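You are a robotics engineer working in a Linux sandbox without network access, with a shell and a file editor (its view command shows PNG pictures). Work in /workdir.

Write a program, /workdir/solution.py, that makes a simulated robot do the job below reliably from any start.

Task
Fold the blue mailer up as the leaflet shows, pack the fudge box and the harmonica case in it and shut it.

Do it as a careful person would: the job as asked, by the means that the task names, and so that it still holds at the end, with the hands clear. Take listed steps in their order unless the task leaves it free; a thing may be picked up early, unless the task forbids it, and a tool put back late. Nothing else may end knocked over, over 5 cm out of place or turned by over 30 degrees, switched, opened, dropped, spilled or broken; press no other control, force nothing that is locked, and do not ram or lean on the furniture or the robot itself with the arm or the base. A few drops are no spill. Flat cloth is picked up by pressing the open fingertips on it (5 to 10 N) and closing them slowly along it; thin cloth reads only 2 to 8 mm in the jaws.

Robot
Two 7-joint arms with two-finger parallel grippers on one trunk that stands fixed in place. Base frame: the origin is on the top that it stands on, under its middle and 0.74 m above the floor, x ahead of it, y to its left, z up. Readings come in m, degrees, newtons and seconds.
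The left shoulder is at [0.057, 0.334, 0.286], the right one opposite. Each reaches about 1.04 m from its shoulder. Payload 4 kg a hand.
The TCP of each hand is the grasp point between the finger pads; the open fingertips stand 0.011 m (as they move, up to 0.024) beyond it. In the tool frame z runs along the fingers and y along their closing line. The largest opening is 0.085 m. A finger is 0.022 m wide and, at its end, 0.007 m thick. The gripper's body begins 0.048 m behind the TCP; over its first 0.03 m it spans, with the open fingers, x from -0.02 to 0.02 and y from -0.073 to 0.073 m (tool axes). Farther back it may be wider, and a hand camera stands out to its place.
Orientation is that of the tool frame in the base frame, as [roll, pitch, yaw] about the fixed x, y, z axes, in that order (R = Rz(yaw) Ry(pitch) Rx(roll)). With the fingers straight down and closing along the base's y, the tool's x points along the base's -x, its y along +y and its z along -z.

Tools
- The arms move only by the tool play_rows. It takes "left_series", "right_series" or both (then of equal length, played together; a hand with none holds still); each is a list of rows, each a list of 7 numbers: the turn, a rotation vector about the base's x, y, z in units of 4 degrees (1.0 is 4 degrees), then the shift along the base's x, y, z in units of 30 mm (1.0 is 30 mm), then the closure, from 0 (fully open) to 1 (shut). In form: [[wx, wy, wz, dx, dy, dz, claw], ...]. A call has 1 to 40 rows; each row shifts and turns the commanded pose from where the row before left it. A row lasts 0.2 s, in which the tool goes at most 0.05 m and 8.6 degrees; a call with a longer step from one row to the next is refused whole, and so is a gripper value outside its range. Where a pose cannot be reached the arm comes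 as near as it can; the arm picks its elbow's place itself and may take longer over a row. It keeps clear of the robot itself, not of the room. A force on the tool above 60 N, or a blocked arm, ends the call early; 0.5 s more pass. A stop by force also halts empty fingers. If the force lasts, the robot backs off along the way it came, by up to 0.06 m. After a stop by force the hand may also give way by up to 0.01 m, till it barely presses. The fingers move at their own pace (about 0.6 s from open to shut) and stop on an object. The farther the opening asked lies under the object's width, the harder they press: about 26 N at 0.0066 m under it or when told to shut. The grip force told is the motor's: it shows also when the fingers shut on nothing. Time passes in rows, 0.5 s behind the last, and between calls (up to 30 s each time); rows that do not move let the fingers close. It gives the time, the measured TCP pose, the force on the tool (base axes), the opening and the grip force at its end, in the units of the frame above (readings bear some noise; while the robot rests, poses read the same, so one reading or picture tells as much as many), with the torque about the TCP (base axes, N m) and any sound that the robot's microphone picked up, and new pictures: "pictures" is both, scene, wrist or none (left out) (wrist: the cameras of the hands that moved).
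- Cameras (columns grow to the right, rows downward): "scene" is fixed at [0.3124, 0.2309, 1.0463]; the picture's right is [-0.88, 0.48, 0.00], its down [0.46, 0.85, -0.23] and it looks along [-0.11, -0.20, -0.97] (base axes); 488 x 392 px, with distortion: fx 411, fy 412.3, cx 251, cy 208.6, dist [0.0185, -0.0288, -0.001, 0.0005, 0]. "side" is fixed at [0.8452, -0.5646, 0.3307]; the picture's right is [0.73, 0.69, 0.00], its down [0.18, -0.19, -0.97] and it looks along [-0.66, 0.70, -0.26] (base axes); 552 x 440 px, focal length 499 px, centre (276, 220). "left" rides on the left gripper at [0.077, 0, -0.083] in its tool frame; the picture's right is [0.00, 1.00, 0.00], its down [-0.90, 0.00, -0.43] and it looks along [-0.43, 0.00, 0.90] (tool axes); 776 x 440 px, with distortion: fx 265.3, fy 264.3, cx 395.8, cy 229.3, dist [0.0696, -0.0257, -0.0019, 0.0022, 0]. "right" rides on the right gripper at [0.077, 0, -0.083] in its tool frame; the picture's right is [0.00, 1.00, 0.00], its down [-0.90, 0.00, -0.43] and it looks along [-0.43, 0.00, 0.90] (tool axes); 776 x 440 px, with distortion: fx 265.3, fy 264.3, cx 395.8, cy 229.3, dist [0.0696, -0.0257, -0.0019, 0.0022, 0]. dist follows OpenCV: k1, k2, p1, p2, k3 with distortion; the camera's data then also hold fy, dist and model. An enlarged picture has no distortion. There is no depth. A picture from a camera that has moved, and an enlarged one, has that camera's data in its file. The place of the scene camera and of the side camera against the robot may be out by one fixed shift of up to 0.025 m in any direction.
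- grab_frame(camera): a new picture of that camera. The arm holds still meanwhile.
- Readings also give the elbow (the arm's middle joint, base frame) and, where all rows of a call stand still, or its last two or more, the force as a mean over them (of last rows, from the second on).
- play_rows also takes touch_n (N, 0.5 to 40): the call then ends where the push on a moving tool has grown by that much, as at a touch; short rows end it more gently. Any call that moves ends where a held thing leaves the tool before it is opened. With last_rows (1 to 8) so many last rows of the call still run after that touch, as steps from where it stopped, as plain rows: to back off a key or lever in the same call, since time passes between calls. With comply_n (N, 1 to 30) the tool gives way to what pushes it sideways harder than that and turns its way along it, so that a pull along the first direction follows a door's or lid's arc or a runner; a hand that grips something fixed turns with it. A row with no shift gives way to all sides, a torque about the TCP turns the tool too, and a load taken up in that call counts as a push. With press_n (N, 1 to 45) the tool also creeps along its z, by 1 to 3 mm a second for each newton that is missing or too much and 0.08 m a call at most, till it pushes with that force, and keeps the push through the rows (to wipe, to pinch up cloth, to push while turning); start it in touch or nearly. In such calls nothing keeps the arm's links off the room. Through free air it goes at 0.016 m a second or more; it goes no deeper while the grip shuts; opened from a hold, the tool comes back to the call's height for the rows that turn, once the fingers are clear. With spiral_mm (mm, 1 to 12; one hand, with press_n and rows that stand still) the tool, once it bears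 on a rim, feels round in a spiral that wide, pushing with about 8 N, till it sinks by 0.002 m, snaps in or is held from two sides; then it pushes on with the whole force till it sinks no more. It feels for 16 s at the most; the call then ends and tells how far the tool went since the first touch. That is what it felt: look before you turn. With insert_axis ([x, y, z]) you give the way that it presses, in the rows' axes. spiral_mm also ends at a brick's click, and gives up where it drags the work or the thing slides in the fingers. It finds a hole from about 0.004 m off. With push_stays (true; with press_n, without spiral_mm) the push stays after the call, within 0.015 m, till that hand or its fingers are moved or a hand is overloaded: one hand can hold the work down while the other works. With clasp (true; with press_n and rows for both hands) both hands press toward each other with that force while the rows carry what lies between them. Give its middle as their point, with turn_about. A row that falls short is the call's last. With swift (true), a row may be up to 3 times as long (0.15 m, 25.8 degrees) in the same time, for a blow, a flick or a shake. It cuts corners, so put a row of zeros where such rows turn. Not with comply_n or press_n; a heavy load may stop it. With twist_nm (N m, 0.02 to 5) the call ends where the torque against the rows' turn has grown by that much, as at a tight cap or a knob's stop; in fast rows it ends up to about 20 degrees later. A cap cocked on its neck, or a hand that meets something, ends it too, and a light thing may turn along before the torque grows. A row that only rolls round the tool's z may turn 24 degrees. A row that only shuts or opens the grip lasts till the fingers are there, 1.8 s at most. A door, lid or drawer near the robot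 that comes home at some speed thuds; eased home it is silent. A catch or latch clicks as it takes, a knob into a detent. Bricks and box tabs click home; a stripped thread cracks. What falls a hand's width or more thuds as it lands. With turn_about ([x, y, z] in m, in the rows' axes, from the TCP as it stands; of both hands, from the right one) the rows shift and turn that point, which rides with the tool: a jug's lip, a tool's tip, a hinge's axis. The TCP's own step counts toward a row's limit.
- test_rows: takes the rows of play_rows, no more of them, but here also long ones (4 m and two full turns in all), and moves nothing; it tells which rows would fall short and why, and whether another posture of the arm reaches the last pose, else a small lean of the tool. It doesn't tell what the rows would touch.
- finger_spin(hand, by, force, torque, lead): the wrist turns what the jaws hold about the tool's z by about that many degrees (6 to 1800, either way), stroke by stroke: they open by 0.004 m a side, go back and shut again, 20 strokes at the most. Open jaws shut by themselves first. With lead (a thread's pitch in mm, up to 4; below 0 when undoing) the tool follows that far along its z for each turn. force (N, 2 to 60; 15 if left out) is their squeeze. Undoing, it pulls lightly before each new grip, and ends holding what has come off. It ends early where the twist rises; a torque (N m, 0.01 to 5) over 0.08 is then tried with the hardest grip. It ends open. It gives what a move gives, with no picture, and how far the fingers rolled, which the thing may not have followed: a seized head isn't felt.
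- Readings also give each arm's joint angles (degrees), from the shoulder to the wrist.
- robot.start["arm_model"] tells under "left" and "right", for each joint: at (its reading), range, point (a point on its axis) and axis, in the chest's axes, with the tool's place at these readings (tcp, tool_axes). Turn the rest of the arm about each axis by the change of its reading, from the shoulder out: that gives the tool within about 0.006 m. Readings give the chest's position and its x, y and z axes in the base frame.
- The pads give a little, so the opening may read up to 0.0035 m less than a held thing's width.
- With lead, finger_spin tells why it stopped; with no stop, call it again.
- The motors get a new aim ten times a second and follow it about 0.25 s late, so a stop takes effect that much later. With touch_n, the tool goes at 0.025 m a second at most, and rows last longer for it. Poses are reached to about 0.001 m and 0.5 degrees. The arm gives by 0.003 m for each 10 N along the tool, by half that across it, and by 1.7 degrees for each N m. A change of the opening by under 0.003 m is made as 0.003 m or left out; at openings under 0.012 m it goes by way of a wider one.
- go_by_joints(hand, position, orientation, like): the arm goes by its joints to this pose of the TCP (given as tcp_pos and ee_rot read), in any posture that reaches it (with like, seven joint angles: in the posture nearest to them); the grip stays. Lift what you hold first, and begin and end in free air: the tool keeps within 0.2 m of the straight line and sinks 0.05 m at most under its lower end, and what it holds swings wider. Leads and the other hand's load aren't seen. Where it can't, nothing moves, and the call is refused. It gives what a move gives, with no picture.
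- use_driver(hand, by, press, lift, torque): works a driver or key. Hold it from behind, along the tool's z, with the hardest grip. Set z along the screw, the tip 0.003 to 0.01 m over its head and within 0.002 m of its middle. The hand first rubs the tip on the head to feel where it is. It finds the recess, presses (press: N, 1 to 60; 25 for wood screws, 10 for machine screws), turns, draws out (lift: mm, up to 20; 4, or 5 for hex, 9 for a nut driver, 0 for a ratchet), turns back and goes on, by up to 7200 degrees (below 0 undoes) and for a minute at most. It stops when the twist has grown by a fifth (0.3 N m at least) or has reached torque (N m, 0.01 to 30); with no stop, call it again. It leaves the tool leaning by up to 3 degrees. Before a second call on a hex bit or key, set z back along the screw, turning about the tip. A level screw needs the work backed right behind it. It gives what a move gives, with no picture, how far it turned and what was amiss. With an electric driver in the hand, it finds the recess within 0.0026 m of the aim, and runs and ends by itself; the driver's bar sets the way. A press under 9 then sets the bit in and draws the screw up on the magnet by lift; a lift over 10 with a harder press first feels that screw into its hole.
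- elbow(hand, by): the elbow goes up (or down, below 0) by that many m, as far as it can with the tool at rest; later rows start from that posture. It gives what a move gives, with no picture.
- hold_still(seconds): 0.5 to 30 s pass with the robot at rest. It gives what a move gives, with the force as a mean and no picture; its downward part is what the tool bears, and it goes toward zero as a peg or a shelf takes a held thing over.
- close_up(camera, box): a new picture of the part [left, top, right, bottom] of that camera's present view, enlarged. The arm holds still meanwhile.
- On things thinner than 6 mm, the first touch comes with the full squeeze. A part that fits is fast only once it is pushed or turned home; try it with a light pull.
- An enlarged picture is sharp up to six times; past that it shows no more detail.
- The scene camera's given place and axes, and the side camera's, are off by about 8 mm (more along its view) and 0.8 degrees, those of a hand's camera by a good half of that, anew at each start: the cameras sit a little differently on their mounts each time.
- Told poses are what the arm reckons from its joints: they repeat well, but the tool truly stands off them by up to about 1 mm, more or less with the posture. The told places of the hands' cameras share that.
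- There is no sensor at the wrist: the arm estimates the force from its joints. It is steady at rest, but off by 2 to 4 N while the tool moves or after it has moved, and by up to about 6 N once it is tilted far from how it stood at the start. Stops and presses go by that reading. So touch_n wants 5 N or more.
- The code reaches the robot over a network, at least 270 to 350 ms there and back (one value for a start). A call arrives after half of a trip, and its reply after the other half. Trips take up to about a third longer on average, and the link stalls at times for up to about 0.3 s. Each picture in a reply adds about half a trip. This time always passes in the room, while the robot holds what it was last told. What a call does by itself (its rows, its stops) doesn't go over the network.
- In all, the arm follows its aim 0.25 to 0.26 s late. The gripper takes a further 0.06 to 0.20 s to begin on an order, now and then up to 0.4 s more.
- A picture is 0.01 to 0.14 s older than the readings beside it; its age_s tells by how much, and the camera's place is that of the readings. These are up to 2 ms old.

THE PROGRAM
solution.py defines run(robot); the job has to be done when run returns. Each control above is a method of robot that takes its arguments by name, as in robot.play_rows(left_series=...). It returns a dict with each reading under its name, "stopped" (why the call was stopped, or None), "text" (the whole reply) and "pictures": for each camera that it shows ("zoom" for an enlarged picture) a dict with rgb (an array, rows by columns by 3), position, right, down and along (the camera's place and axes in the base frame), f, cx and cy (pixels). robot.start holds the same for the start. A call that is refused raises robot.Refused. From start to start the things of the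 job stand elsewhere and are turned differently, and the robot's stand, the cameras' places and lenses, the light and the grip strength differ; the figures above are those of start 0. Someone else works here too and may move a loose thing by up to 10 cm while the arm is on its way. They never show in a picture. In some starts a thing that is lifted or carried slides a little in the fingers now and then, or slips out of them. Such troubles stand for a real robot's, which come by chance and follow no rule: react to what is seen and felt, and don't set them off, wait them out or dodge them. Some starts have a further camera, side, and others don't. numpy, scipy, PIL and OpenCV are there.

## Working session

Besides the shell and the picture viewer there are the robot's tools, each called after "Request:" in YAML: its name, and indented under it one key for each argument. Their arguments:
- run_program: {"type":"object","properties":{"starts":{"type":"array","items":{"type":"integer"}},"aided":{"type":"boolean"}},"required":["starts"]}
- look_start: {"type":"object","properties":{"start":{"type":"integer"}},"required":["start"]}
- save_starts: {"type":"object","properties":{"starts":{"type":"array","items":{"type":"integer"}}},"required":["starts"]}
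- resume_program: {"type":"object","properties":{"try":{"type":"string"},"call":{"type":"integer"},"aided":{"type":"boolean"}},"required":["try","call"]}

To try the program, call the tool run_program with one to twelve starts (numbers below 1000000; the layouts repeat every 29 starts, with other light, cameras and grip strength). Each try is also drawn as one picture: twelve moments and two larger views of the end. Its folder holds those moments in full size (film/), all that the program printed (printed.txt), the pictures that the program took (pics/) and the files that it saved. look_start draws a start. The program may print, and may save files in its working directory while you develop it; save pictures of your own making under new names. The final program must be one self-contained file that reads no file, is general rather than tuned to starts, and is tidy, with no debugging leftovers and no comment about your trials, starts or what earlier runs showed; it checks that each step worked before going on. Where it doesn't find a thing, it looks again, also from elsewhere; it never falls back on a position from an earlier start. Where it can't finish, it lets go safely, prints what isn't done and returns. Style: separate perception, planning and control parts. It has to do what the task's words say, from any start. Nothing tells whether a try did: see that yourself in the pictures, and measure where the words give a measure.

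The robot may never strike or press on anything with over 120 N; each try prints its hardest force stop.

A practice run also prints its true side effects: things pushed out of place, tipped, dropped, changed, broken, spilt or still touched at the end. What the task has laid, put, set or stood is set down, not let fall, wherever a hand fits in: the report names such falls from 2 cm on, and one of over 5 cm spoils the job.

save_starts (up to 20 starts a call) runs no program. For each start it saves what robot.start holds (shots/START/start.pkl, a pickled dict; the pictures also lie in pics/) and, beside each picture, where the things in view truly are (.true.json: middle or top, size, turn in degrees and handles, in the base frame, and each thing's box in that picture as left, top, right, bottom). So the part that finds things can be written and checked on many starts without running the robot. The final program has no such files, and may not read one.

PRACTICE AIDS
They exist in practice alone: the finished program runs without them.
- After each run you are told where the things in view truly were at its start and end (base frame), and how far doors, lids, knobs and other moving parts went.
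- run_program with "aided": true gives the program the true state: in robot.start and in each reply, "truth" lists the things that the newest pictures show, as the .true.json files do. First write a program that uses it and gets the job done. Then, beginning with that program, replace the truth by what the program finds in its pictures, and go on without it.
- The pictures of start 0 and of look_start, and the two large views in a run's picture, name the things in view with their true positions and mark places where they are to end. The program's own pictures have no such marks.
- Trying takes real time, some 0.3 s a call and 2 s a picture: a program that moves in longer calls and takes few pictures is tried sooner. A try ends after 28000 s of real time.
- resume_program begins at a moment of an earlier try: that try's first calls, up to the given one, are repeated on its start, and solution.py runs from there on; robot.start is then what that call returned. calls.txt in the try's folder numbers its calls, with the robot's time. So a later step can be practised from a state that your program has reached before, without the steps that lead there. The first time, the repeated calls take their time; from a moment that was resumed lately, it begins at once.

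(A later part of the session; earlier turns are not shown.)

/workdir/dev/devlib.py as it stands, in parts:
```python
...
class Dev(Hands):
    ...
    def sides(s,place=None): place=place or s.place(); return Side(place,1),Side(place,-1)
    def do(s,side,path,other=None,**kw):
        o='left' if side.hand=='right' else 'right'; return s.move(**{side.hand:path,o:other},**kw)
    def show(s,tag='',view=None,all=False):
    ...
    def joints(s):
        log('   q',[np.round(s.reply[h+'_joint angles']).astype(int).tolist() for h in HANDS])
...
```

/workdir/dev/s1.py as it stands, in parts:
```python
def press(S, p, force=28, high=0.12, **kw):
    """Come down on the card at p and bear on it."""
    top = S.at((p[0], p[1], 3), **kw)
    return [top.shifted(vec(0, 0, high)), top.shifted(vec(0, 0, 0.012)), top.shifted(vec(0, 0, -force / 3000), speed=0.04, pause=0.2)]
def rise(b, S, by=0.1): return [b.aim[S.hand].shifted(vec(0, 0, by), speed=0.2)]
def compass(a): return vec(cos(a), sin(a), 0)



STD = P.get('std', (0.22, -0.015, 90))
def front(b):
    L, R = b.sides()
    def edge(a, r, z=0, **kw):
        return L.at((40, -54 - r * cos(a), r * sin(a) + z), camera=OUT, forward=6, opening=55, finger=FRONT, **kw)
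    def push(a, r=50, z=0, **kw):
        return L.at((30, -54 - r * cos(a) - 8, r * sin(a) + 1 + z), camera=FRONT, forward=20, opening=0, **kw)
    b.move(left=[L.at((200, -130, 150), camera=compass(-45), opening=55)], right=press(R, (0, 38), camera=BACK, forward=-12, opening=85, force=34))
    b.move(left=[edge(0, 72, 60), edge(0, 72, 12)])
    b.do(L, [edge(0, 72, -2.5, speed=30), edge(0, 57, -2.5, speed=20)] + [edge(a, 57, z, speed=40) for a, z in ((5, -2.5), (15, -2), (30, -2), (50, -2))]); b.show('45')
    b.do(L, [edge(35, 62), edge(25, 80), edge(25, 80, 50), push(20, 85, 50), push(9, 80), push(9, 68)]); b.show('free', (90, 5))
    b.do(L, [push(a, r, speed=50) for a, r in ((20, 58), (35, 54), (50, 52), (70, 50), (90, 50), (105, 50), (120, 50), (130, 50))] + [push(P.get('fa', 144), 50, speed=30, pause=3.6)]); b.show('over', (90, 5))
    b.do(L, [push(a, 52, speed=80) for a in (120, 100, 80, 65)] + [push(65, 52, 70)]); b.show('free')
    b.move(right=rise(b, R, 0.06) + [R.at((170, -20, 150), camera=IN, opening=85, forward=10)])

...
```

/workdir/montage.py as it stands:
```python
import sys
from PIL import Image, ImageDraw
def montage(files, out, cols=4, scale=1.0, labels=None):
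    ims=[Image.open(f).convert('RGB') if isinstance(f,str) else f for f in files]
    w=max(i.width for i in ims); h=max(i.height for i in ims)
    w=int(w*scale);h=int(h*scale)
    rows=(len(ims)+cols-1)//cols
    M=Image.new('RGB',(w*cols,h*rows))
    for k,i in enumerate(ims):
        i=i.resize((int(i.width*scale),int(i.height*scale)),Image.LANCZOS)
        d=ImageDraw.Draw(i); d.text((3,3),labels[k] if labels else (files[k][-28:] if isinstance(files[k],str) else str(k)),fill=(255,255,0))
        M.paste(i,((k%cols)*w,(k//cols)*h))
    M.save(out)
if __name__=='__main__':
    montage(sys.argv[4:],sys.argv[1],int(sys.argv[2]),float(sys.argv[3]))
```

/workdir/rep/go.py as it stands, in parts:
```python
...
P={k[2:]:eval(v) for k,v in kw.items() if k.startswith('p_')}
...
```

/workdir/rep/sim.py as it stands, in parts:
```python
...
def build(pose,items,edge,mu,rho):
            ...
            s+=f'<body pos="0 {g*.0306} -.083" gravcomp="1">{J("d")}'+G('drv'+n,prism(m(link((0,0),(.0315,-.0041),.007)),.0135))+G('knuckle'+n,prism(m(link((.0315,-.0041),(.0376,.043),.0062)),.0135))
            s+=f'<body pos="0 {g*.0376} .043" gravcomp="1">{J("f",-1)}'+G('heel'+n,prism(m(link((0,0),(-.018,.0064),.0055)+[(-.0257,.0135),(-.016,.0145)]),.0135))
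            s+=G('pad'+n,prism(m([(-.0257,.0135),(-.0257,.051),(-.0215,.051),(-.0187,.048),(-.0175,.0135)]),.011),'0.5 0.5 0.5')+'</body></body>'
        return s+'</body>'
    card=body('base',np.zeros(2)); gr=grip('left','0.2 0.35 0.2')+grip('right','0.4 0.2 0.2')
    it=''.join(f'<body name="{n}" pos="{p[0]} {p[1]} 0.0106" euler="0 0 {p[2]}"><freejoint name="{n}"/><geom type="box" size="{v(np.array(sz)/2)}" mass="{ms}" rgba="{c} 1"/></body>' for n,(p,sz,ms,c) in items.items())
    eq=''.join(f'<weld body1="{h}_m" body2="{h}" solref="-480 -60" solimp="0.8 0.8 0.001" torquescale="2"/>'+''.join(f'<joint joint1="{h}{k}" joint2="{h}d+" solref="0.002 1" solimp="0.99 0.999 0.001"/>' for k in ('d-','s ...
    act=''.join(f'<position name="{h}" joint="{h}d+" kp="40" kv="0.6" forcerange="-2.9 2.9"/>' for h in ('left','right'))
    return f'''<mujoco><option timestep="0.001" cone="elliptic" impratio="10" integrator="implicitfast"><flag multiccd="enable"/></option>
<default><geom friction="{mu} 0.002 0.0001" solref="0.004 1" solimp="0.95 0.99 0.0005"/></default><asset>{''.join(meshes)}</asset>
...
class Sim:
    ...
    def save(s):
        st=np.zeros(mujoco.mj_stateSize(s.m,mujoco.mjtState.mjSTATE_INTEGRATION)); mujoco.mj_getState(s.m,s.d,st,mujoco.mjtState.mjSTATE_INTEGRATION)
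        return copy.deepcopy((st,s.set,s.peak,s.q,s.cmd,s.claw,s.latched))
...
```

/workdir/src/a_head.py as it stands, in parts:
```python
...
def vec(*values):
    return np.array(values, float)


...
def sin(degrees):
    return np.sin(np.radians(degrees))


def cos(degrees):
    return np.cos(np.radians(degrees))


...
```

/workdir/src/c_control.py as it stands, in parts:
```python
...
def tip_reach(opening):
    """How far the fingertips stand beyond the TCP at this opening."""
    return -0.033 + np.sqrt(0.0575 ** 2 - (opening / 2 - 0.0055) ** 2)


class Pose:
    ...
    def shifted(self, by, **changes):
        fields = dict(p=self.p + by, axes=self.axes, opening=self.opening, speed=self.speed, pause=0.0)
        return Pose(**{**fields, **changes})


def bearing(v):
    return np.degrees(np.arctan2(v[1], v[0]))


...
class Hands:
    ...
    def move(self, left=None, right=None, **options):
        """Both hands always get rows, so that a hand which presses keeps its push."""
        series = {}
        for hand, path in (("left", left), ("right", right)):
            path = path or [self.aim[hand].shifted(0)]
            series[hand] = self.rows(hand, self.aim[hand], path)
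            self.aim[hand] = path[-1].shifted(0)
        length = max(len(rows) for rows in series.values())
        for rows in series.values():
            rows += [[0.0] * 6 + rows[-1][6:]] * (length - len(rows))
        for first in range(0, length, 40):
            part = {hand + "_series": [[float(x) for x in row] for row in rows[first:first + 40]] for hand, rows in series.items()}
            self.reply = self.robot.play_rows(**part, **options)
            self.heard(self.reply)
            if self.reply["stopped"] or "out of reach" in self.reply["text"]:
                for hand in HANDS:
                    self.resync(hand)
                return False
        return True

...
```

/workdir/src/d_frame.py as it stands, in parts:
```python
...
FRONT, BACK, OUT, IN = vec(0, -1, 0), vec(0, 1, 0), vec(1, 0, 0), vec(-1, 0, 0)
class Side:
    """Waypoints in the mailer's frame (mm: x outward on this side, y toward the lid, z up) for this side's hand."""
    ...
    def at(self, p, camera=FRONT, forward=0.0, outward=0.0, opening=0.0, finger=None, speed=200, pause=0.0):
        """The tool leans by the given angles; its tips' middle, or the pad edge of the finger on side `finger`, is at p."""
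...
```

```bash
cd /workdir; sed -i 's/impratio="10" integrator/impratio="10" noslip_iterations="2" integrator/' rep/sim.py
python3 - <<'E'
s=open('src/c_control.py').read()
s=s.replace('''

def bearing(v):''','''
    def lowest(self):
        """Height of the lowest corner of the fingertips."""
        x, y, z = self.axes[2]
        return self.p[2] + z * tip_reach(self.opening) - abs(x) * 0.011 - abs(y) * (self.opening / 2 + 0.007)

    def at_height(self, z, **changes):
        return self.shifted(vec(0, 0, z - self.lowest()), **changes)


def bearing(v):''')
s=s.replace('''        for first in range(0, length, 40):
''','''        for first in range(0, length, 40):
''')
open('src/c_control.py','w').write(s)
s=open('dev/s1.py').read()
s=s.replace('''    return [top.shifted(vec(0, 0, high)), top.shifted(vec(0, 0, 0.012)), top.shifted(vec(0, 0, -force / 3000), speed=0.04, pause=0.2)]''','''    return [top.at_height(high), top.at_height(0.012), top.at_height(0.002 - force / 3200, speed=0.04, pause=0.2)]''')
s=s[:s.index('def front(b)')]+'''def front_push(L, a, r=50, z=0, **kw):
    return L.at((30, -54 - r * cos(a) - 8, r * sin(a) + 1 + z), camera=FRONT, forward=20, opening=0, **kw)
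def front(b):
    L, R = b.sides()
    def edge(a, r, z=0, **kw):
        return L.at((40, -54 - r * cos(a), r * sin(a) + z), camera=OUT, forward=6, opening=55, finger=FRONT, **kw)
    push = lambda *a, **k: front_push(L, *a, **k)
    b.move(left=[L.at((200, -130, 150), camera=compass(-45), opening=55)], right=press(R, (0, 38), camera=BACK, forward=-12, opening=85, force=32))
    b.move(left=[edge(0, 72, 60), edge(0, 72, 12)])
    b.do(L, [edge(0, 72, -2.5, speed=30), edge(0, 57, -2.5, speed=20)] + [edge(a, 57, z, speed=40) for a, z in ((5, -2.5), (15, -2), (30, -2), (50, -2))]); b.show('45')
    b.do(L, [edge(35, 62), edge(25, 80), edge(25, 80, 50), push(20, 85, 50), push(9, 80), push(9, 68)])
    b.do(L, [push(a, r, speed=50) for a, r in ((20, 58), (35, 54), (50, 52), (70, 50), (90, 50), (105, 50), (120, 50), (130, 50))]); b.show('over')
    b.do(L, [push(a, 52, speed=80) for a in (100, 75, 50)] + [push(50, 52, 70)]); b.show('free')

def swing(b):
    L, R = b.sides()
    def pinch(S, z, opening, t=0, a=0, **kw):
        return S.at((45, 54 - 108 * cos(a) - z * sin(t), 108 * sin(a) + z * cos(t) + 1.5), camera=OUT, forward=t, opening=opening, **kw)
    b.move(left=[pinch(L, 100, 45, 25), pinch(L, 38, 45, 25, speed=80), pinch(L, 38, 20, 25, speed=40), pinch(L, 38, 0, 25, speed=20, pause=0.6), pinch(L, 38, 0, 8)]); b.show('pinch', (90, 5))
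    G, H = Side(STD, 1), Side(STD, -1)
    b.move(right=rise(b, R, 0.03))
    b.move(left=[pinch(G, 38, 0, 8, speed=60)], right=[H.at((60, 104, 40), camera=BACK, forward=-6, opening=85)]); b.show('carried')
    b.move(right=press(H, (60, 104), camera=BACK, forward=-6, opening=85, force=30, high=0.03))
    for seq in (((10, 5), (20, 0), (30, 0), (45, 0)), ((60, 0), (75, 0), (88, 0))):
        b.move(left=[pinch(G, 38, 0, t, a, speed=70) for a, t in seq]); b.show('swing', (70, 15, .5)); b.joints()
    b.move(left=[pinch(G, 38, 0, 0, 88, pause=2.5)] + [pinch(G, 38, 0, 0, a, speed=80) for a in (75, 60, 45)]); b.show('rest')
    b.move(right=[H.at((60, 104, 30), camera=BACK, forward=-6, opening=85), H.at((75, 100, 190), camera=BACK, forward=0, opening=85)]); b.show('hands off', (70, 15, .5))
    b.move(left=[pinch(G, 38, 0, t, a, speed=70) for a, t in ((30, 0), (15, 0), (5, 5), (0, 10), (0, 30))]); b.show('down')
    b.move(left=[pinch(G, 38, 40, 30, speed=20), pinch(G, 100, 40, 30)]); b.show('let go', (70, 15, .5))

def front2(b):
    L, R = b.sides(); push = lambda *a, **k: front_push(L, *a, **k)
    b.move(left=[push(30, 75, 60)], right=[R.at((40, 30, 170), camera=BACK, opening=85)] + press(R, (10, 36), camera=BACK, forward=-8, opening=85, force=30, high=0.06)); b.show('hold')
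    b.do(L, [push(25, 75), push(30, 60)] + [push(a, r, speed=60) for a, r in ((50, 52), (70, 50), (90, 50), (105, 50), (120, 50), (130, 50))] + [push(P.get('fa', 144), 50, speed=30, pause=3.6)]); b.show('over', (90, 5, .5))
    b.do(L, [push(a, 52, speed=80) for a in (120, 100, 80, 65)] + [push(65, 52, 70)]); b.show('free')

def back2(b):
    L, R = b.sides()
    def edge(a, r, z=0, roll=-40, lean=0, x=104, **kw):
        return L.at((x, 54 + r * cos(a) + 11, r * sin(a) + z), camera=compass(roll), forward=lean, opening=0, **kw)
    b.move(right=[R.at((30, 10, 110), camera=BACK, opening=85), R.at((150, -30, 130), camera=IN, forward=15, opening=30)] + press(R, (198, -15), camera=FRONT, forward=25, outward=2, opening=30, force=30, high=0.11)); b.show('hold2', (-60, 20, .6))
    b.move(left=[L.at((130, 20, 180), camera=compass(-45), opening=0), edge(38, 170, 60), edge(38, 170, -25)]); b.show('behind', (90, 5, .5)); b.joints()
    for a, r, z, ro in ((40, 150, -24, -35), (55, 146, -22, -25), (70, 145, -20, -10), (90, 125, 0, 0)):
        b.do(L, [edge(a, r, z, ro, speed=60)]); b.show(f'{a}', (90, 5, .5) if a in (55,) else None)
    b.do(L, [edge(a, r, roll=ro, speed=80) for a, r, ro in ((105, 118, 0), (120, 112, 0), (135, 110, 0))] + [edge(P.get('ba', 150), 110, roll=0, speed=30, pause=3.6)]); b.show('over', (90, 5, .5))
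    b.do(L, [edge(a, 120, roll=0, speed=100) for a in (135, 120, 105, 90, 75)]+[edge(72, 125, roll=0, x=135, z=40)]); b.show('free', (60, 20, .5)); b.joints()
'''
open('dev/s1.py','w').write(s)
E
python3 rep/go.py dev/s1.py fn=park,front,swing save=k1 cols=5 pose=0.217,-0.021,88 | cut -c1-200; cp v/a.png v/b.png; python3 rep/go.py dev/s1.py fn=front2,back2 load=k1 save=k2 cols=6| cut -c1-200; python3 - <<'E'
from PIL import Image
a=Image.open('/workdir/v/b.png');b=Image.open('/workdir/v/a.png');c=Image.new('RGB',(max(a.width,b.width),a.height+b.height));c.paste(a,(0,0));c.paste(b,(0,a.height));c.resize((c.width*2//3,c.height*2//3)).save('/workdir/v/a.png')
E
```

```text
   q [[2, 10, -34, 119, 7, 53, -39], [2, 10, -34, 119, 7, 53, -39]]
45 t=15 M=216,-21,2/88/0 FW=43 l[12,0,6] r[-4,1,28]
       r:pad+>base=15 r:pad->base=15 l:pad+>table=18 l:pad+>FW=22 | ! hand-post=10
over t=23 M=216,-21,2/88/0 FW=129 l[6,0,1] r[-2,0,27]
       r:pad+>base=14 r:pad->base=14 l:pad+>FW=18 l:pad->FW=5 | ! hand-post=10
free t=25 M=216,-22,2/88/0 FW=66 l[0,0,0] r[-2,0,28]
       r:pad+>base=14 r:pad->base=14 l:pad+>FW=4 l:pad->FW=3 | ! hand-post=11
pinch t=31 M=217,-22,2/88/0 FW=82 l[1,0,-1] r[-1,0,27]
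       r:pad+>base=14 r:pad->base=14 l:pad+>FW=26 l:pad->FW=26 | ! hand-post=11
carried t=33 M=220,-15,2/90/0  l[0,0,0] r[0,0,0]
       r:pad+>base=14 r:pad->base=14 l:pad+>FW=28 l:pad->FW=27 | ! hand-post=15
swing t=38 M=206,-15,43/90/41 BW=35 FW=50 lid=5 l[5,-1,1] r[-3,0,27]
       l:pad+>FW=32 l:pad->FW=29 r:pad+>BW=18 r:pad->LBE=14 | ! hand-post=15 right j4=4
   q [[51, 20, -9, 118, 5, 42, -153], [50, 48, -49, 141, 88, 40, 6]]
swing t=40 M=169,-16,56/90/85 BW=85 FW=5 lid=1 l[4,-1,3] r[-2,-1,26]
       l:pad+>FW=34 l:pad->FW=27 r:pad+>BW=16 r:pad->LBE=13 | ! right j4=4 hand-post=15 fore-fore=27 wrist-fore=23
   q [[60, 13, -12, 120, 4, 47, -164], [50, 48, -49, 141, 88, 40, 6]]
rest t=45 M=204,-16,40/90/45 BW=45 FW=45 l[-2,-2,-1] r[-1,0,27]
       l:pad+>FW=36 l:pad->FW=35 r:pad+>BW=22 r:pad->LBE=14 | ! right j4=4 fore-fore=27 wrist-fore=23 hand-post=15
hands off t=47 M=204,-16,40/90/45  l[0,0,0] r[0,0,0]
       l:pad+>FW=26 l:pad->FW=26 r:pad+>BW=15 r:pad->LBE=12 | ! hand-post=16
down t=50 M=219,-16,2/90/0 BW=40 FW=59 l[-1,0,1] r[0,0,0]
       l:pad+>FW=30 l:pad->FW=29 | ! 
let go t=51 M=212,-16,2/91/0 FW=37 l[0,0,0] r[0,0,0]
       l:pad+>FW=25 l:pad->FW=26 | ! 
wall 13s
hold t=54 M=212,-16,1/91/0 BW=35 lid=-1 l[0,0,0] r[-1,0,28]
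       r:pad+>base=15 r:pad->base=14 | ! hand-post=18
over t=62 M=210,-16,1/91/0 BW=40 FW=138 LFE=-2 RFE=-2 l[3,0,14] r[-3,0,27]
       r:pad+>base=14 r:pad->base=14 l:pad+>FW=8 l:pad->FW=6 | ! hand-post=18
free t=65 M=210,-16,1/91/0 BW=34 FW=79 l[0,0,0] r[-4,0,27]
       r:pad+>base=14 r:pad->base=14 l:pad+>FW=8 l:pad->FW=6 | ! hand-post=18
hold2 t=72 M=210,-16,2/91/0 BW=43 FW=75 l[0,0,0] r[4,1,28]
       r:pad+>base=13 r:pad->base=13 r:pad+>LIW=29 r:pad->LIW=1 | ! 
behind t=76 M=212,-16,2/90/0 FW=74 l[0,0,0] r[2,0,27]
       r:pad+>LIW=28 r:pad->LIW=1 | ! left j7=4
   q [[78, 17, -28, 137, 17, 29, -171], [3, 42, -22, 129, 7, 34, -28]]
40 t=77 M=212,-16,2/90/0  l[0,0,0] r[1,0,27]
       r:pad+>LIW=27 r:pad->LIW=1 | ! left j7=3
55 t=78 M=216,-16,2/89/0 BW=52 lid=2 l[0,0,0] r[1,0,28]
       r:pad+>LIW=27 r:pad->LIW=1 l:pad+>RLW=3 | ! left j7=4
70 t=80 M=221,-15,2/88/0 BW=61 lid=4 RLW=2 l[-2,0,1] r[1,0,28]
       r:pad+>LIW=27 r:pad->LIW=1 l:pad+>RLW=3 | ! 
90 t=82 M=224,-14,2/87/0 BW=74 lid=11 l[-2,0,7] r[1,0,25]
       l:pad+>RLW=6 r:pad+>LIW=27 r:pad->LIW=1 l:link+>lid=8 | ! 
over t=89 M=252,-14,2/80/0 BW=116 LLW=2 l[2,3,9] r[1,1,26]
       l:link+>lid=19 l:pad+>RLW=10 r:pad+>LIW=28 r:pad->LIW=2 l:heel+>RLW=8 l:knuckle+>RLW=5 r:drv->LLW=2 l:pad+>RBE=9 | ! 
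free t=92 M=265,-14,2/76/0 BW=66 lid=9 l[0,0,0] r[1,1,28]
       l:pad+>RLW=3 l:pad+>RBE=9 r:pad+>LIW=28 r:pad->LIW=2 l:knuckle+>RLW=1 l:palm>tuck=1 l:knuckle+>tuck=2 l:drv+>tuck=2 | ! left j7=0
   q [[58, -1, -20, 134, -1, 47, -168], [3, 42, -22, 129, 7, 34, -28]]
wall 8s
```

View /workdir/v/a.png

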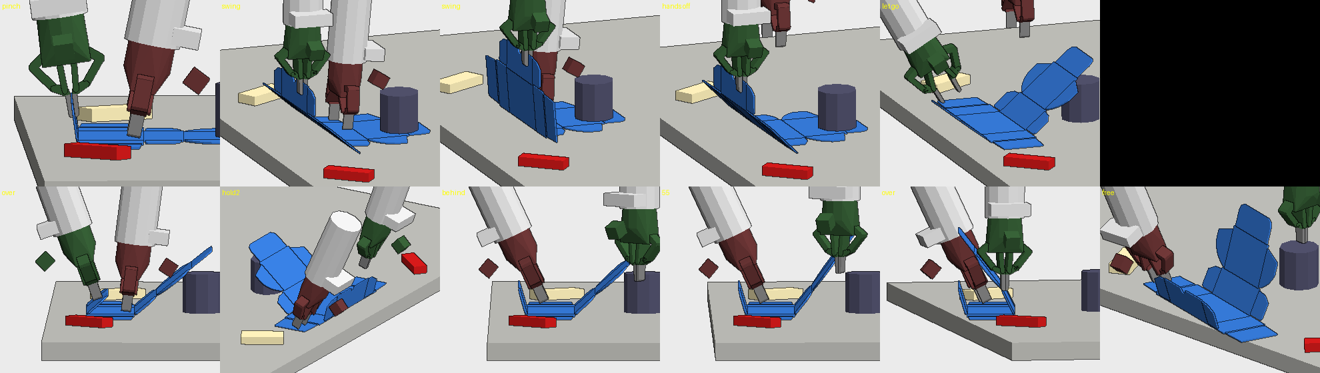

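```bash
cd /workdir; python3 - <<'E'
s=open('dev/s1.py').read()
s=s[:s.index('def swing(b)')]+'''HOLD = dict(camera=FRONT, forward=6, opening=85)
def swing(b):
    L, R = b.sides()
    def pinch(S, z, opening, t=0, a=0, r=108, **kw):
        return S.at((45, 54 - r * cos(a) - z * sin(t), r * sin(a) + z * cos(t) + 1.5), camera=OUT, forward=t, opening=opening, **kw)
    b.move(left=[pinch(L, 100, 45, 25), pinch(L, 38, 45, 25, speed=80), pinch(L, 38, 20, 25, speed=40), pinch(L, 38, 0, 25, speed=20, pause=0.6), pinch(L, 38, 0, 8)]); b.show('pinch')
    G, H = Side((0.26, STD[1], 90), 1), Side((0.26, STD[1], 90), -1)
    b.move(right=rise(b, R, 0.03))
    b.move(left=[pinch(G, 38, 0, 8, speed=60)], right=[H.at((60, 104, 40), camera=BACK, forward=-6, opening=85)]); b.show('carried')
    b.move(right=press(H, (60, 104), camera=BACK, forward=-6, opening=85, force=30, high=0.03))
    b.move(left=[pinch(G, 38, 0, t, a, r, speed=80) for a, t, r in ((10, 5, 108), (20, 0, 108), (30, 0, 108), (45, 0, 107), (60, 0, 106), (75, 0, 105), (86, 0, 104))]); b.show('swing', (70, 15, .5)); b.joints()
    b.move(right=[H.at((60, 108, 30), camera=BACK, forward=-6, opening=85), H.at((85, 108, 195), camera=BACK, forward=0, opening=85), H.at((200, -20, 200), camera=IN, opening=85)]); b.show('hands off')
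    b.move(left=[pinch(G, 38, 0, t, a, r, speed=60) for a, t, r in ((100, -3, 104), (115, -6, 105), (128, -10, 106))] + [pinch(G, 38, 0, -12, P.get('sa', 142), 107, speed=30, pause=3.6)]); b.show('over', (80, 10, .5)); b.joints()
    b.move(left=[pinch(G, 38, 0, t, a, speed=100) for a, t in ((125, -8), (105, -4), (85, 0), (65, 0))]); b.show('65', (80, 10, .5))
    G, H = Side(STD, 1), Side(STD, -1)
    b.move(left=[pinch(G, 38, 0, t, a, speed=100) for a, t in ((45, 0), (25, 0), (10, 0))] + [pinch(G, 38, 0, 10, speed=50)]); b.show('down')
    b.move(right=[H.at((140, -10, 160), camera=FRONT, opening=85)] + press(H, (80, 22), force=30, **HOLD))
    b.move(left=[pinch(G, 38, 0, 30), pinch(G, 38, 50, 40, speed=20), pinch(G, 100, 50, 40)]); b.show('let go', (70, 15, .5))

def front2(b):
    L, R = b.sides(); push = lambda *a, **k: front_push(L, *a, **k)
    b.do(L, [push(25, 85, 50), push(20, 78), push(30, 60)] + [push(a, r, speed=60) for a, r in ((50, 52), (70, 50), (90, 50), (105, 50), (120, 50), (130, 50))] + [push(P.get('fa', 144), 50, speed=30, pause=3.6)]); b.show('over', (70, 15, .5))
    b.do(L, [push(a, 52, speed=80) for a in (120, 100, 80, 65)] + [push(65, 52, 70)]); b.show('free')

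def ears(b, S):
    def back(f, d=36, z=18, lean=30, **kw):
        return S.at((85 + d * cos(f) + 10 * sin(f), 57 - d * sin(f) + 10 * cos(f), z), camera=OUT, forward=lean, opening=0, **kw)
    def front(f, d=36, z=18, lean=8, **kw):
        return S.at((85 + d * cos(f) + 10 * sin(f), -57 + d * sin(f) - 10 * cos(f), z), camera=OUT, forward=lean, opening=0, **kw)
    b.do(S, [S.at((165, -60, 120), camera=compass(-40), forward=15), S.at((160, 30, 60), camera=OUT, forward=30), S.at((158, 88, 18), camera=OUT, forward=35), S.at((121, 88, 18), camera=OUT, forward=35, speed=60)]); b.show('behind', (90, 10, .4)); b.joints()
    b.do(S, [back(f, lean=le, speed=50) for f, le in ((0, 35), (20, 32), (45, 25))]); b.show('45', (70, 25, .4))
    b.do(S, [back(f, lean=le, speed=50) for f, le in ((70, 20), (95, 15), (120, 15))] + [back(150, lean=15, speed=40, pause=3)]); b.show('over', (40, 40, .4))
    b.do(S, [back(f, lean=15, speed=80) for f in (125, 100, 70)] + [S.at((135, 15, 30), camera=OUT, forward=15), S.at((150, -30, 75), camera=OUT, forward=12)]); b.show('free')
    b.do(S, [S.at((130, -88, 75), camera=OUT, forward=10), S.at((121, -85, 18), camera=OUT, forward=10)] + [front(f, speed=60) for f in (0, 20, 45, 70, 95, 120)] + [front(150, speed=40, pause=3)]); b.show('over', (40, 40, .4))
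    b.do(S, [front(f, speed=80) for f in (125, 100, 70)] + [S.at((130, -25, 30), camera=OUT, forward=12), S.at((130, -25, 110), camera=OUT, forward=12)]); b.show('free', (40, 40, .4))
def ears1(b): ears(b, b.sides()[0])
def ears2(b):
    L, R = b.sides()
    b.move(left=[L.at((100, -10, 120), **HOLD)] + press(L, (84, 5), force=30, **HOLD))
    b.move(right=rise(b, R, 0.11)); b.show('swapped')
    ears(b, R)
'''
open('dev/s1.py','w').write(s)
E
cat > join.py <<'E'
import sys
from PIL import Image
ims=[Image.open(f) for f in sys.argv[2:]]; c=Image.new('RGB',(max(i.width for i in ims),sum(i.height for i in ims))); y=0
for i in ims: c.paste(i,(0,y)); y+=i.height
k=float(sys.argv[1]); c.resize((int(c.width*k),int(c.height*k)),Image.LANCZOS).save('/workdir/v/a.png')
E
python3 rep/go.py dev/s1.py fn=park,front,swing,front2 save=k1 cols=5 pose=0.217,-0.021,88 | cut -c1-200 | tail -n +8; cp v/a.png v/b.png; python3 rep/go.py dev/s1.py fn=ears1 load=k1 save=k2 cols=5| cut -c1-200; python3 join.py 0.75 v/b.png v/a.png
```

```text
pinch t=31 M=217,-22,2/88/0 FW=82 l[1,0,-1] r[-1,0,27]
       r:pad+>base=14 r:pad->base=14 l:pad+>FW=26 l:pad->FW=26 | ! hand-post=11
carried t=33 M=260,-15,2/90/0  l[0,0,0] r[0,0,0]
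       r:pad+>base=14 r:pad->base=14 l:pad+>FW=32 l:pad->FW=32 | ! hand-post=15
swing t=39 M=211,-15,55/90/83 BW=83 FW=8 l[4,0,10] r[-2,0,28]
       l:pad+>FW=34 l:pad->FW=27 r:pad->LBE=14 r:pad+>BW=18 | ! 
   q [[53, 15, -11, 118, 4, 47, -157], [42, 48, -48, 140, 88, 40, 15]]
hands off t=43 M=182,-16,60/90/55 BW=49 FW=35 lid=4 l[0,0,0] r[0,0,0]
       l:pad+>FW=30 l:pad->FW=29 r:pad+>BW=16 r:pad->LBE=12 | ! 
over t=50 M=80,-16,35/90/38 BW=38 FW=64 lid=-0 l[1,0,2] r[0,0,0]
       l:pad+>FW=31 l:pad->FW=30 | ! left j7=0
   q [[126, 19, 42, 130, -1, 35, -175], [-52, 16, -92, 125, 19, 57, 39]]
65 t=53 M=216,-15,58/90/49 BW=43 FW=41 lid=2 l[0,0,-1] r[0,0,0]
       l:pad+>FW=30 l:pad->FW=30 | ! 
down t=56 M=219,-16,2/90/0 BW=34 FW=79 lid=-0 l[-1,0,1] r[0,0,0]
       l:pad+>FW=30 l:pad->FW=30 | ! 
let go t=63 M=219,-17,2/90/0 FW=43 l[0,0,0] r[0,0,27]
       l:pad+>FW=28 l:pad->FW=28 r:pad->base=16 r:pad+>LOW=13 | ! 
over t=74 M=216,-16,2/91/0 BW=37 FW=138 LFE=-2 LIW=2 LWT=2 RFE=-4 RWT=2 l[1,1,14] r[-3,0,28]
       r:pad->base=16 r:pad+>LOW=14 l:pad+>FW=10 l:pad->FW=6 | ! hand-hand=0
free t=76 M=216,-17,2/91/0 FW=80 RFE=-2 l[0,0,0] r[-2,0,27]
       r:pad->base=15 l:pad+>FW=8 l:pad->FW=3 r:pad+>LOW=14 | ! hand-hand=14
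wall 18s
behind t=81 M=216,-24,2/93/0 BW=34 RBE=2 l[-8,29,5] r[2,-14,29]
       r:pad->base=17 r:pad+>LOW=14 l:pad+>RBE=23 l:pad->RBE=9 | ! 
   q [[50, 42, 12, 127, -41, 49, -92], [35, 40, -25, 135, 45, 16, -99]]
45 t=83 M=218,-25,2/92/0 BW=52 FW=78 RBE=47 l[0,5,3] r[2,-12,25]
       r:pad->base=17 l:pad+>RBE=23 l:pad->RBE=9 r:pad+>LOW=13 | ! 
over t=89 M=217,-23,2/92/0 BW=33 RBE=41 l[0,0,0] r[1,-6,25]
       r:pad->base=20 l:pad+>RBE=4 l:pad->RBE=5 r:pad+>LOW=14 | ! 
free t=91 M=217,-22,2/92/0  l[0,0,0] r[1,-5,28]
       r:pad->base=17 r:pad+>LOW=14 | ! 
over t=99 M=219,-44,2/86/0 BW=31 FW=93 RFE=97 l[8,25,4] r[-1,-17,26]
       r:pad->base=26 r:pad+>LOW=13 l:heel->RFE=6 l:pad->RFE=15 l:link->RFE=46 l:link+>RFE=30 | ! 
free t=101 M=219,-42,2/87/0 FW=81 RFE=56 l[0,0,0] r[-1,-11,28]
       r:pad->base=20 l:link+>RFE=25 r:pad+>LOW=12 | ! 
wall 6s
```

View /workdir/v/a.png

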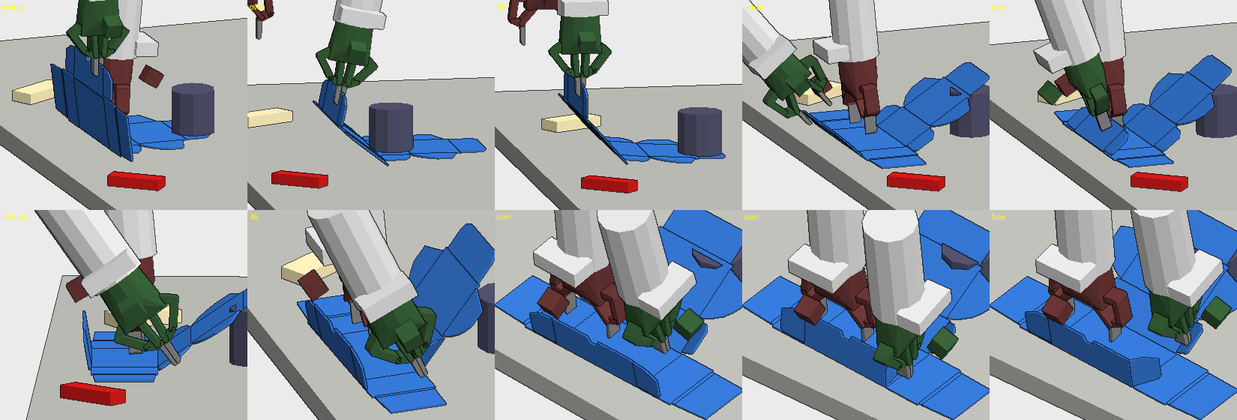

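```bash
cd /workdir && ls && ls src dev rep && wc -l src/* dev/*.py rep/*.py && cat src/a_head.py src/c_control.py src/d_frame.py
```

```text
__pycache__
dev
join.py
last.sh
mk.sh
montage.py
pics
real.sh
rep
runs
shots
solution.py
src
start0
v
dev:
devlib.py
e1.py
e10.py
e11.py
e2.py
e3.py
e4.py
e5.py
e6.py
e7.py
e8.py
e9.py
lib0.py
s1.py
t1.py
t2.py
vis0.py
x.py
x1.py
x2.py

rep:
go.py
k1.pkl
k2.pkl
kin.py
sim.py

src:
a_head.py
c_control.py
d_frame.py
   31 src/a_head.py
  115 src/c_control.py
   26 src/d_frame.py
   54 dev/devlib.py
   18 dev/e1.py
   15 dev/e10.py
   14 dev/e11.py
   25 dev/e2.py
   22 dev/e3.py
   32 dev/e4.py
    5 dev/e5.py
   36 dev/e6.py
   19 dev/e7.py
   22 dev/e8.py
   15 dev/e9.py
   80 dev/lib0.py
   67 dev/s1.py
   10 dev/t1.py
   26 dev/t2.py
   14 dev/vis0.py
   75 dev/x.py
   26 dev/x1.py
   18 dev/x2.py
   22 rep/go.py
   39 rep/kin.py
  225 rep/sim.py
 1051 total
import numpy as np
import cv2
from scipy.spatial.transform import Rotation

MM = 0.001
HANDS = ("left", "right")


class Trouble(Exception):
    """The job cannot go on."""


def vec(*values):
    return np.array(values, float)


def unit(v):
    v = np.asarray(v, float)
    return v / np.linalg.norm(v)


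def sin(degrees):
    return np.sin(np.radians(degrees))


def cos(degrees):
    return np.cos(np.radians(degrees))


def turn(axis, degrees):
    return Rotation.from_rotvec(unit(axis) * np.radians(degrees)).as_matrix()


# ---------------------------------------------------------------- control
MAX_OPENING = 0.085
SHOULDER = {"left": vec(0.057, 0.334, 0.286), "right": vec(0.057, -0.334, 0.286)}


def tip_reach(opening):
    """How far the fingertips stand beyond the TCP at this opening."""
    return -0.033 + np.sqrt(0.0575 ** 2 - (opening / 2 - 0.0055) ** 2)


class Pose:
    """A waypoint of one hand: TCP, tool axes, opening, speed (m/s) to it and a pause (s) at it."""

    def __init__(self, p, axes, opening, speed=0.2, pause=0.0):
        self.p, self.axes, self.opening, self.speed, self.pause = np.asarray(p, float), axes, opening, speed, pause

    def shifted(self, by, **changes):
        fields = dict(p=self.p + by, axes=self.axes, opening=self.opening, speed=self.speed, pause=0.0)
        return Pose(**{**fields, **changes})

    def lowest(self):
        """Height of the lowest corner of the fingertips."""
        x, y, z = self.axes[2]
        return self.p[2] + z * tip_reach(self.opening) - abs(x) * 0.011 - abs(y) * (self.opening / 2 + 0.007)

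    def at_height(self, z, **changes):
        return self.shifted(vec(0, 0, z - self.lowest()), **changes)


def bearing(v):
    return np.degrees(np.arctan2(v[1], v[0]))


def wrap(degrees):
    return (degrees + 180) % 360 - 180


def wrist_roll(hand, pose):
    """Where the hand's camera points, seen from the shoulder; the last joint ends near 180 degrees."""
    return wrap(bearing(pose.axes[:, 0]) - bearing(pose.p - 0.3 * pose.axes[:, 2] - SHOULDER[hand]))


def heading(hand, pose):
    """The camera's bearing, counted on so that it never leads across the last joint's stop."""
    return bearing(pose.p - 0.3 * pose.axes[:, 2] - SHOULDER[hand]) + wrist_roll(hand, pose)


class Hands:
    """Plays waypoints on both arms and keeps track of what they were last told."""

    def __init__(self, robot):
        self.robot, self.reply, self.aim = robot, robot.start, {}
        for hand in HANDS:
            self.aim[hand] = self.measured(hand)
            if self.aim[hand].opening < 0.004:
                self.aim[hand].opening = 0.0

    def measured(self, hand):
        axes = Rotation.from_euler("xyz", self.reply[hand + "_ee_rot"], degrees=True).as_matrix()
        return Pose(self.reply[hand + "_tcp_pos"], axes, float(np.clip(self.reply[hand + "_opening"], 0, MAX_OPENING)))

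    def force(self, hand):
        return np.array(self.reply[hand + "_ft_force"], float)

    def resync(self, hand):
        now = self.measured(hand)
        self.aim[hand] = Pose(now.p, now.axes, self.aim[hand].opening)

    @staticmethod
    def rows(hand, start, path):
        rows = []
        for goal in path:
            shift = goal.p - start.p
            spin = np.degrees(Rotation.from_matrix(goal.axes @ start.axes.T).as_rotvec())
            if abs(spin[2]) > 60 and abs(heading(hand, goal) - heading(hand, start) - spin[2]) > 180:
                spin -= 360 * unit(spin)
            count = max(np.linalg.norm(shift) / min(0.2 * goal.speed, 0.049), np.linalg.norm(spin) / 8.4)
            count = max(1, int(np.ceil(count - 1e-6)))
            for k in range(1, count + 1):
                opening = start.opening + (goal.opening - start.opening) * k / count
                rows.append([*(spin / count / 4), *(shift / count / 0.03), float(np.clip(1 - opening / MAX_OPENING, 0, 1))])
            rows += [[0.0] * 6 + rows[-1][6:]] * int(round(goal.pause / 0.2))
            start = goal
        return rows

    def move(self, left=None, right=None, **options):
        """Both hands always get rows, so that a hand which presses keeps its push."""
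        series = {}
        for hand, path in (("left", left), ("right", right)):
            path = path or [self.aim[hand].shifted(0)]
            series[hand] = self.rows(hand, self.aim[hand], path)
            self.aim[hand] = path[-1].shifted(0)
        length = max(len(rows) for rows in series.values())
        for rows in series.values():
            rows += [[0.0] * 6 + rows[-1][6:]] * (length - len(rows))
        for first in range(0, length, 40):
            part = {hand + "_series": [[float(x) for x in row] for row in rows[first:first + 40]] for hand, rows in series.items()}
            self.reply = self.robot.play_rows(**part, **options)
            self.heard(self.reply)
            if self.reply["stopped"] or "out of reach" in self.reply["text"]:
                for hand in HANDS:
                    self.resync(hand)
                return False
        return True

    def heard(self, reply):
        pass

    def go_by_joints(self, hand, goal, like):
        angles = Rotation.from_matrix(goal.axes).as_euler("xyz", degrees=True)
        self.reply = self.robot.go_by_joints(hand=hand, position=goal.p.tolist(), orientation=angles.tolist(), like=list(like))
        self.aim[hand] = Pose(goal.p, goal.axes, self.aim[hand].opening)
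        self.resync("left" if hand == "right" else "right")


# ---------------------------------------------------------------- planning
FRONT, BACK, OUT, IN = vec(0, -1, 0), vec(0, 1, 0), vec(1, 0, 0), vec(-1, 0, 0)


class Side:
    """Waypoints in the mailer's frame (mm: x outward on this side, y toward the lid, z up) for this side's hand."""

    def __init__(self, place, sign):
        self.origin = vec(place[0], place[1], 0)
        self.axes = turn((0, 0, 1), place[2]) @ np.diag([sign, 1.0, 1.0])
        self.hand = "left" if sign > 0 else "right"

    def point(self, p):
        return self.origin + self.axes @ np.asarray(p, float) * MM

    def at(self, p, camera=FRONT, forward=0.0, outward=0.0, opening=0.0, finger=None, speed=200, pause=0.0):
        """The tool leans by the given angles; its tips' middle, or the pad edge of the finger on side `finger`, is at p."""
        lean = turn(OUT, forward) @ turn(BACK, outward)
        z, x = self.axes @ lean @ vec(0, 0, -1), self.axes @ lean @ unit(camera)
        axes = np.column_stack([x, np.cross(z, x), z])
        offset = vec(0, 0, tip_reach(opening * MM))
        if finger is not None:
            offset[1] = np.sign(axes[:, 1] @ self.axes @ finger) * opening * MM / 2
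        return Pose(self.point(p) - axes @ offset, axes, opening * MM, speed * MM, pause)
```

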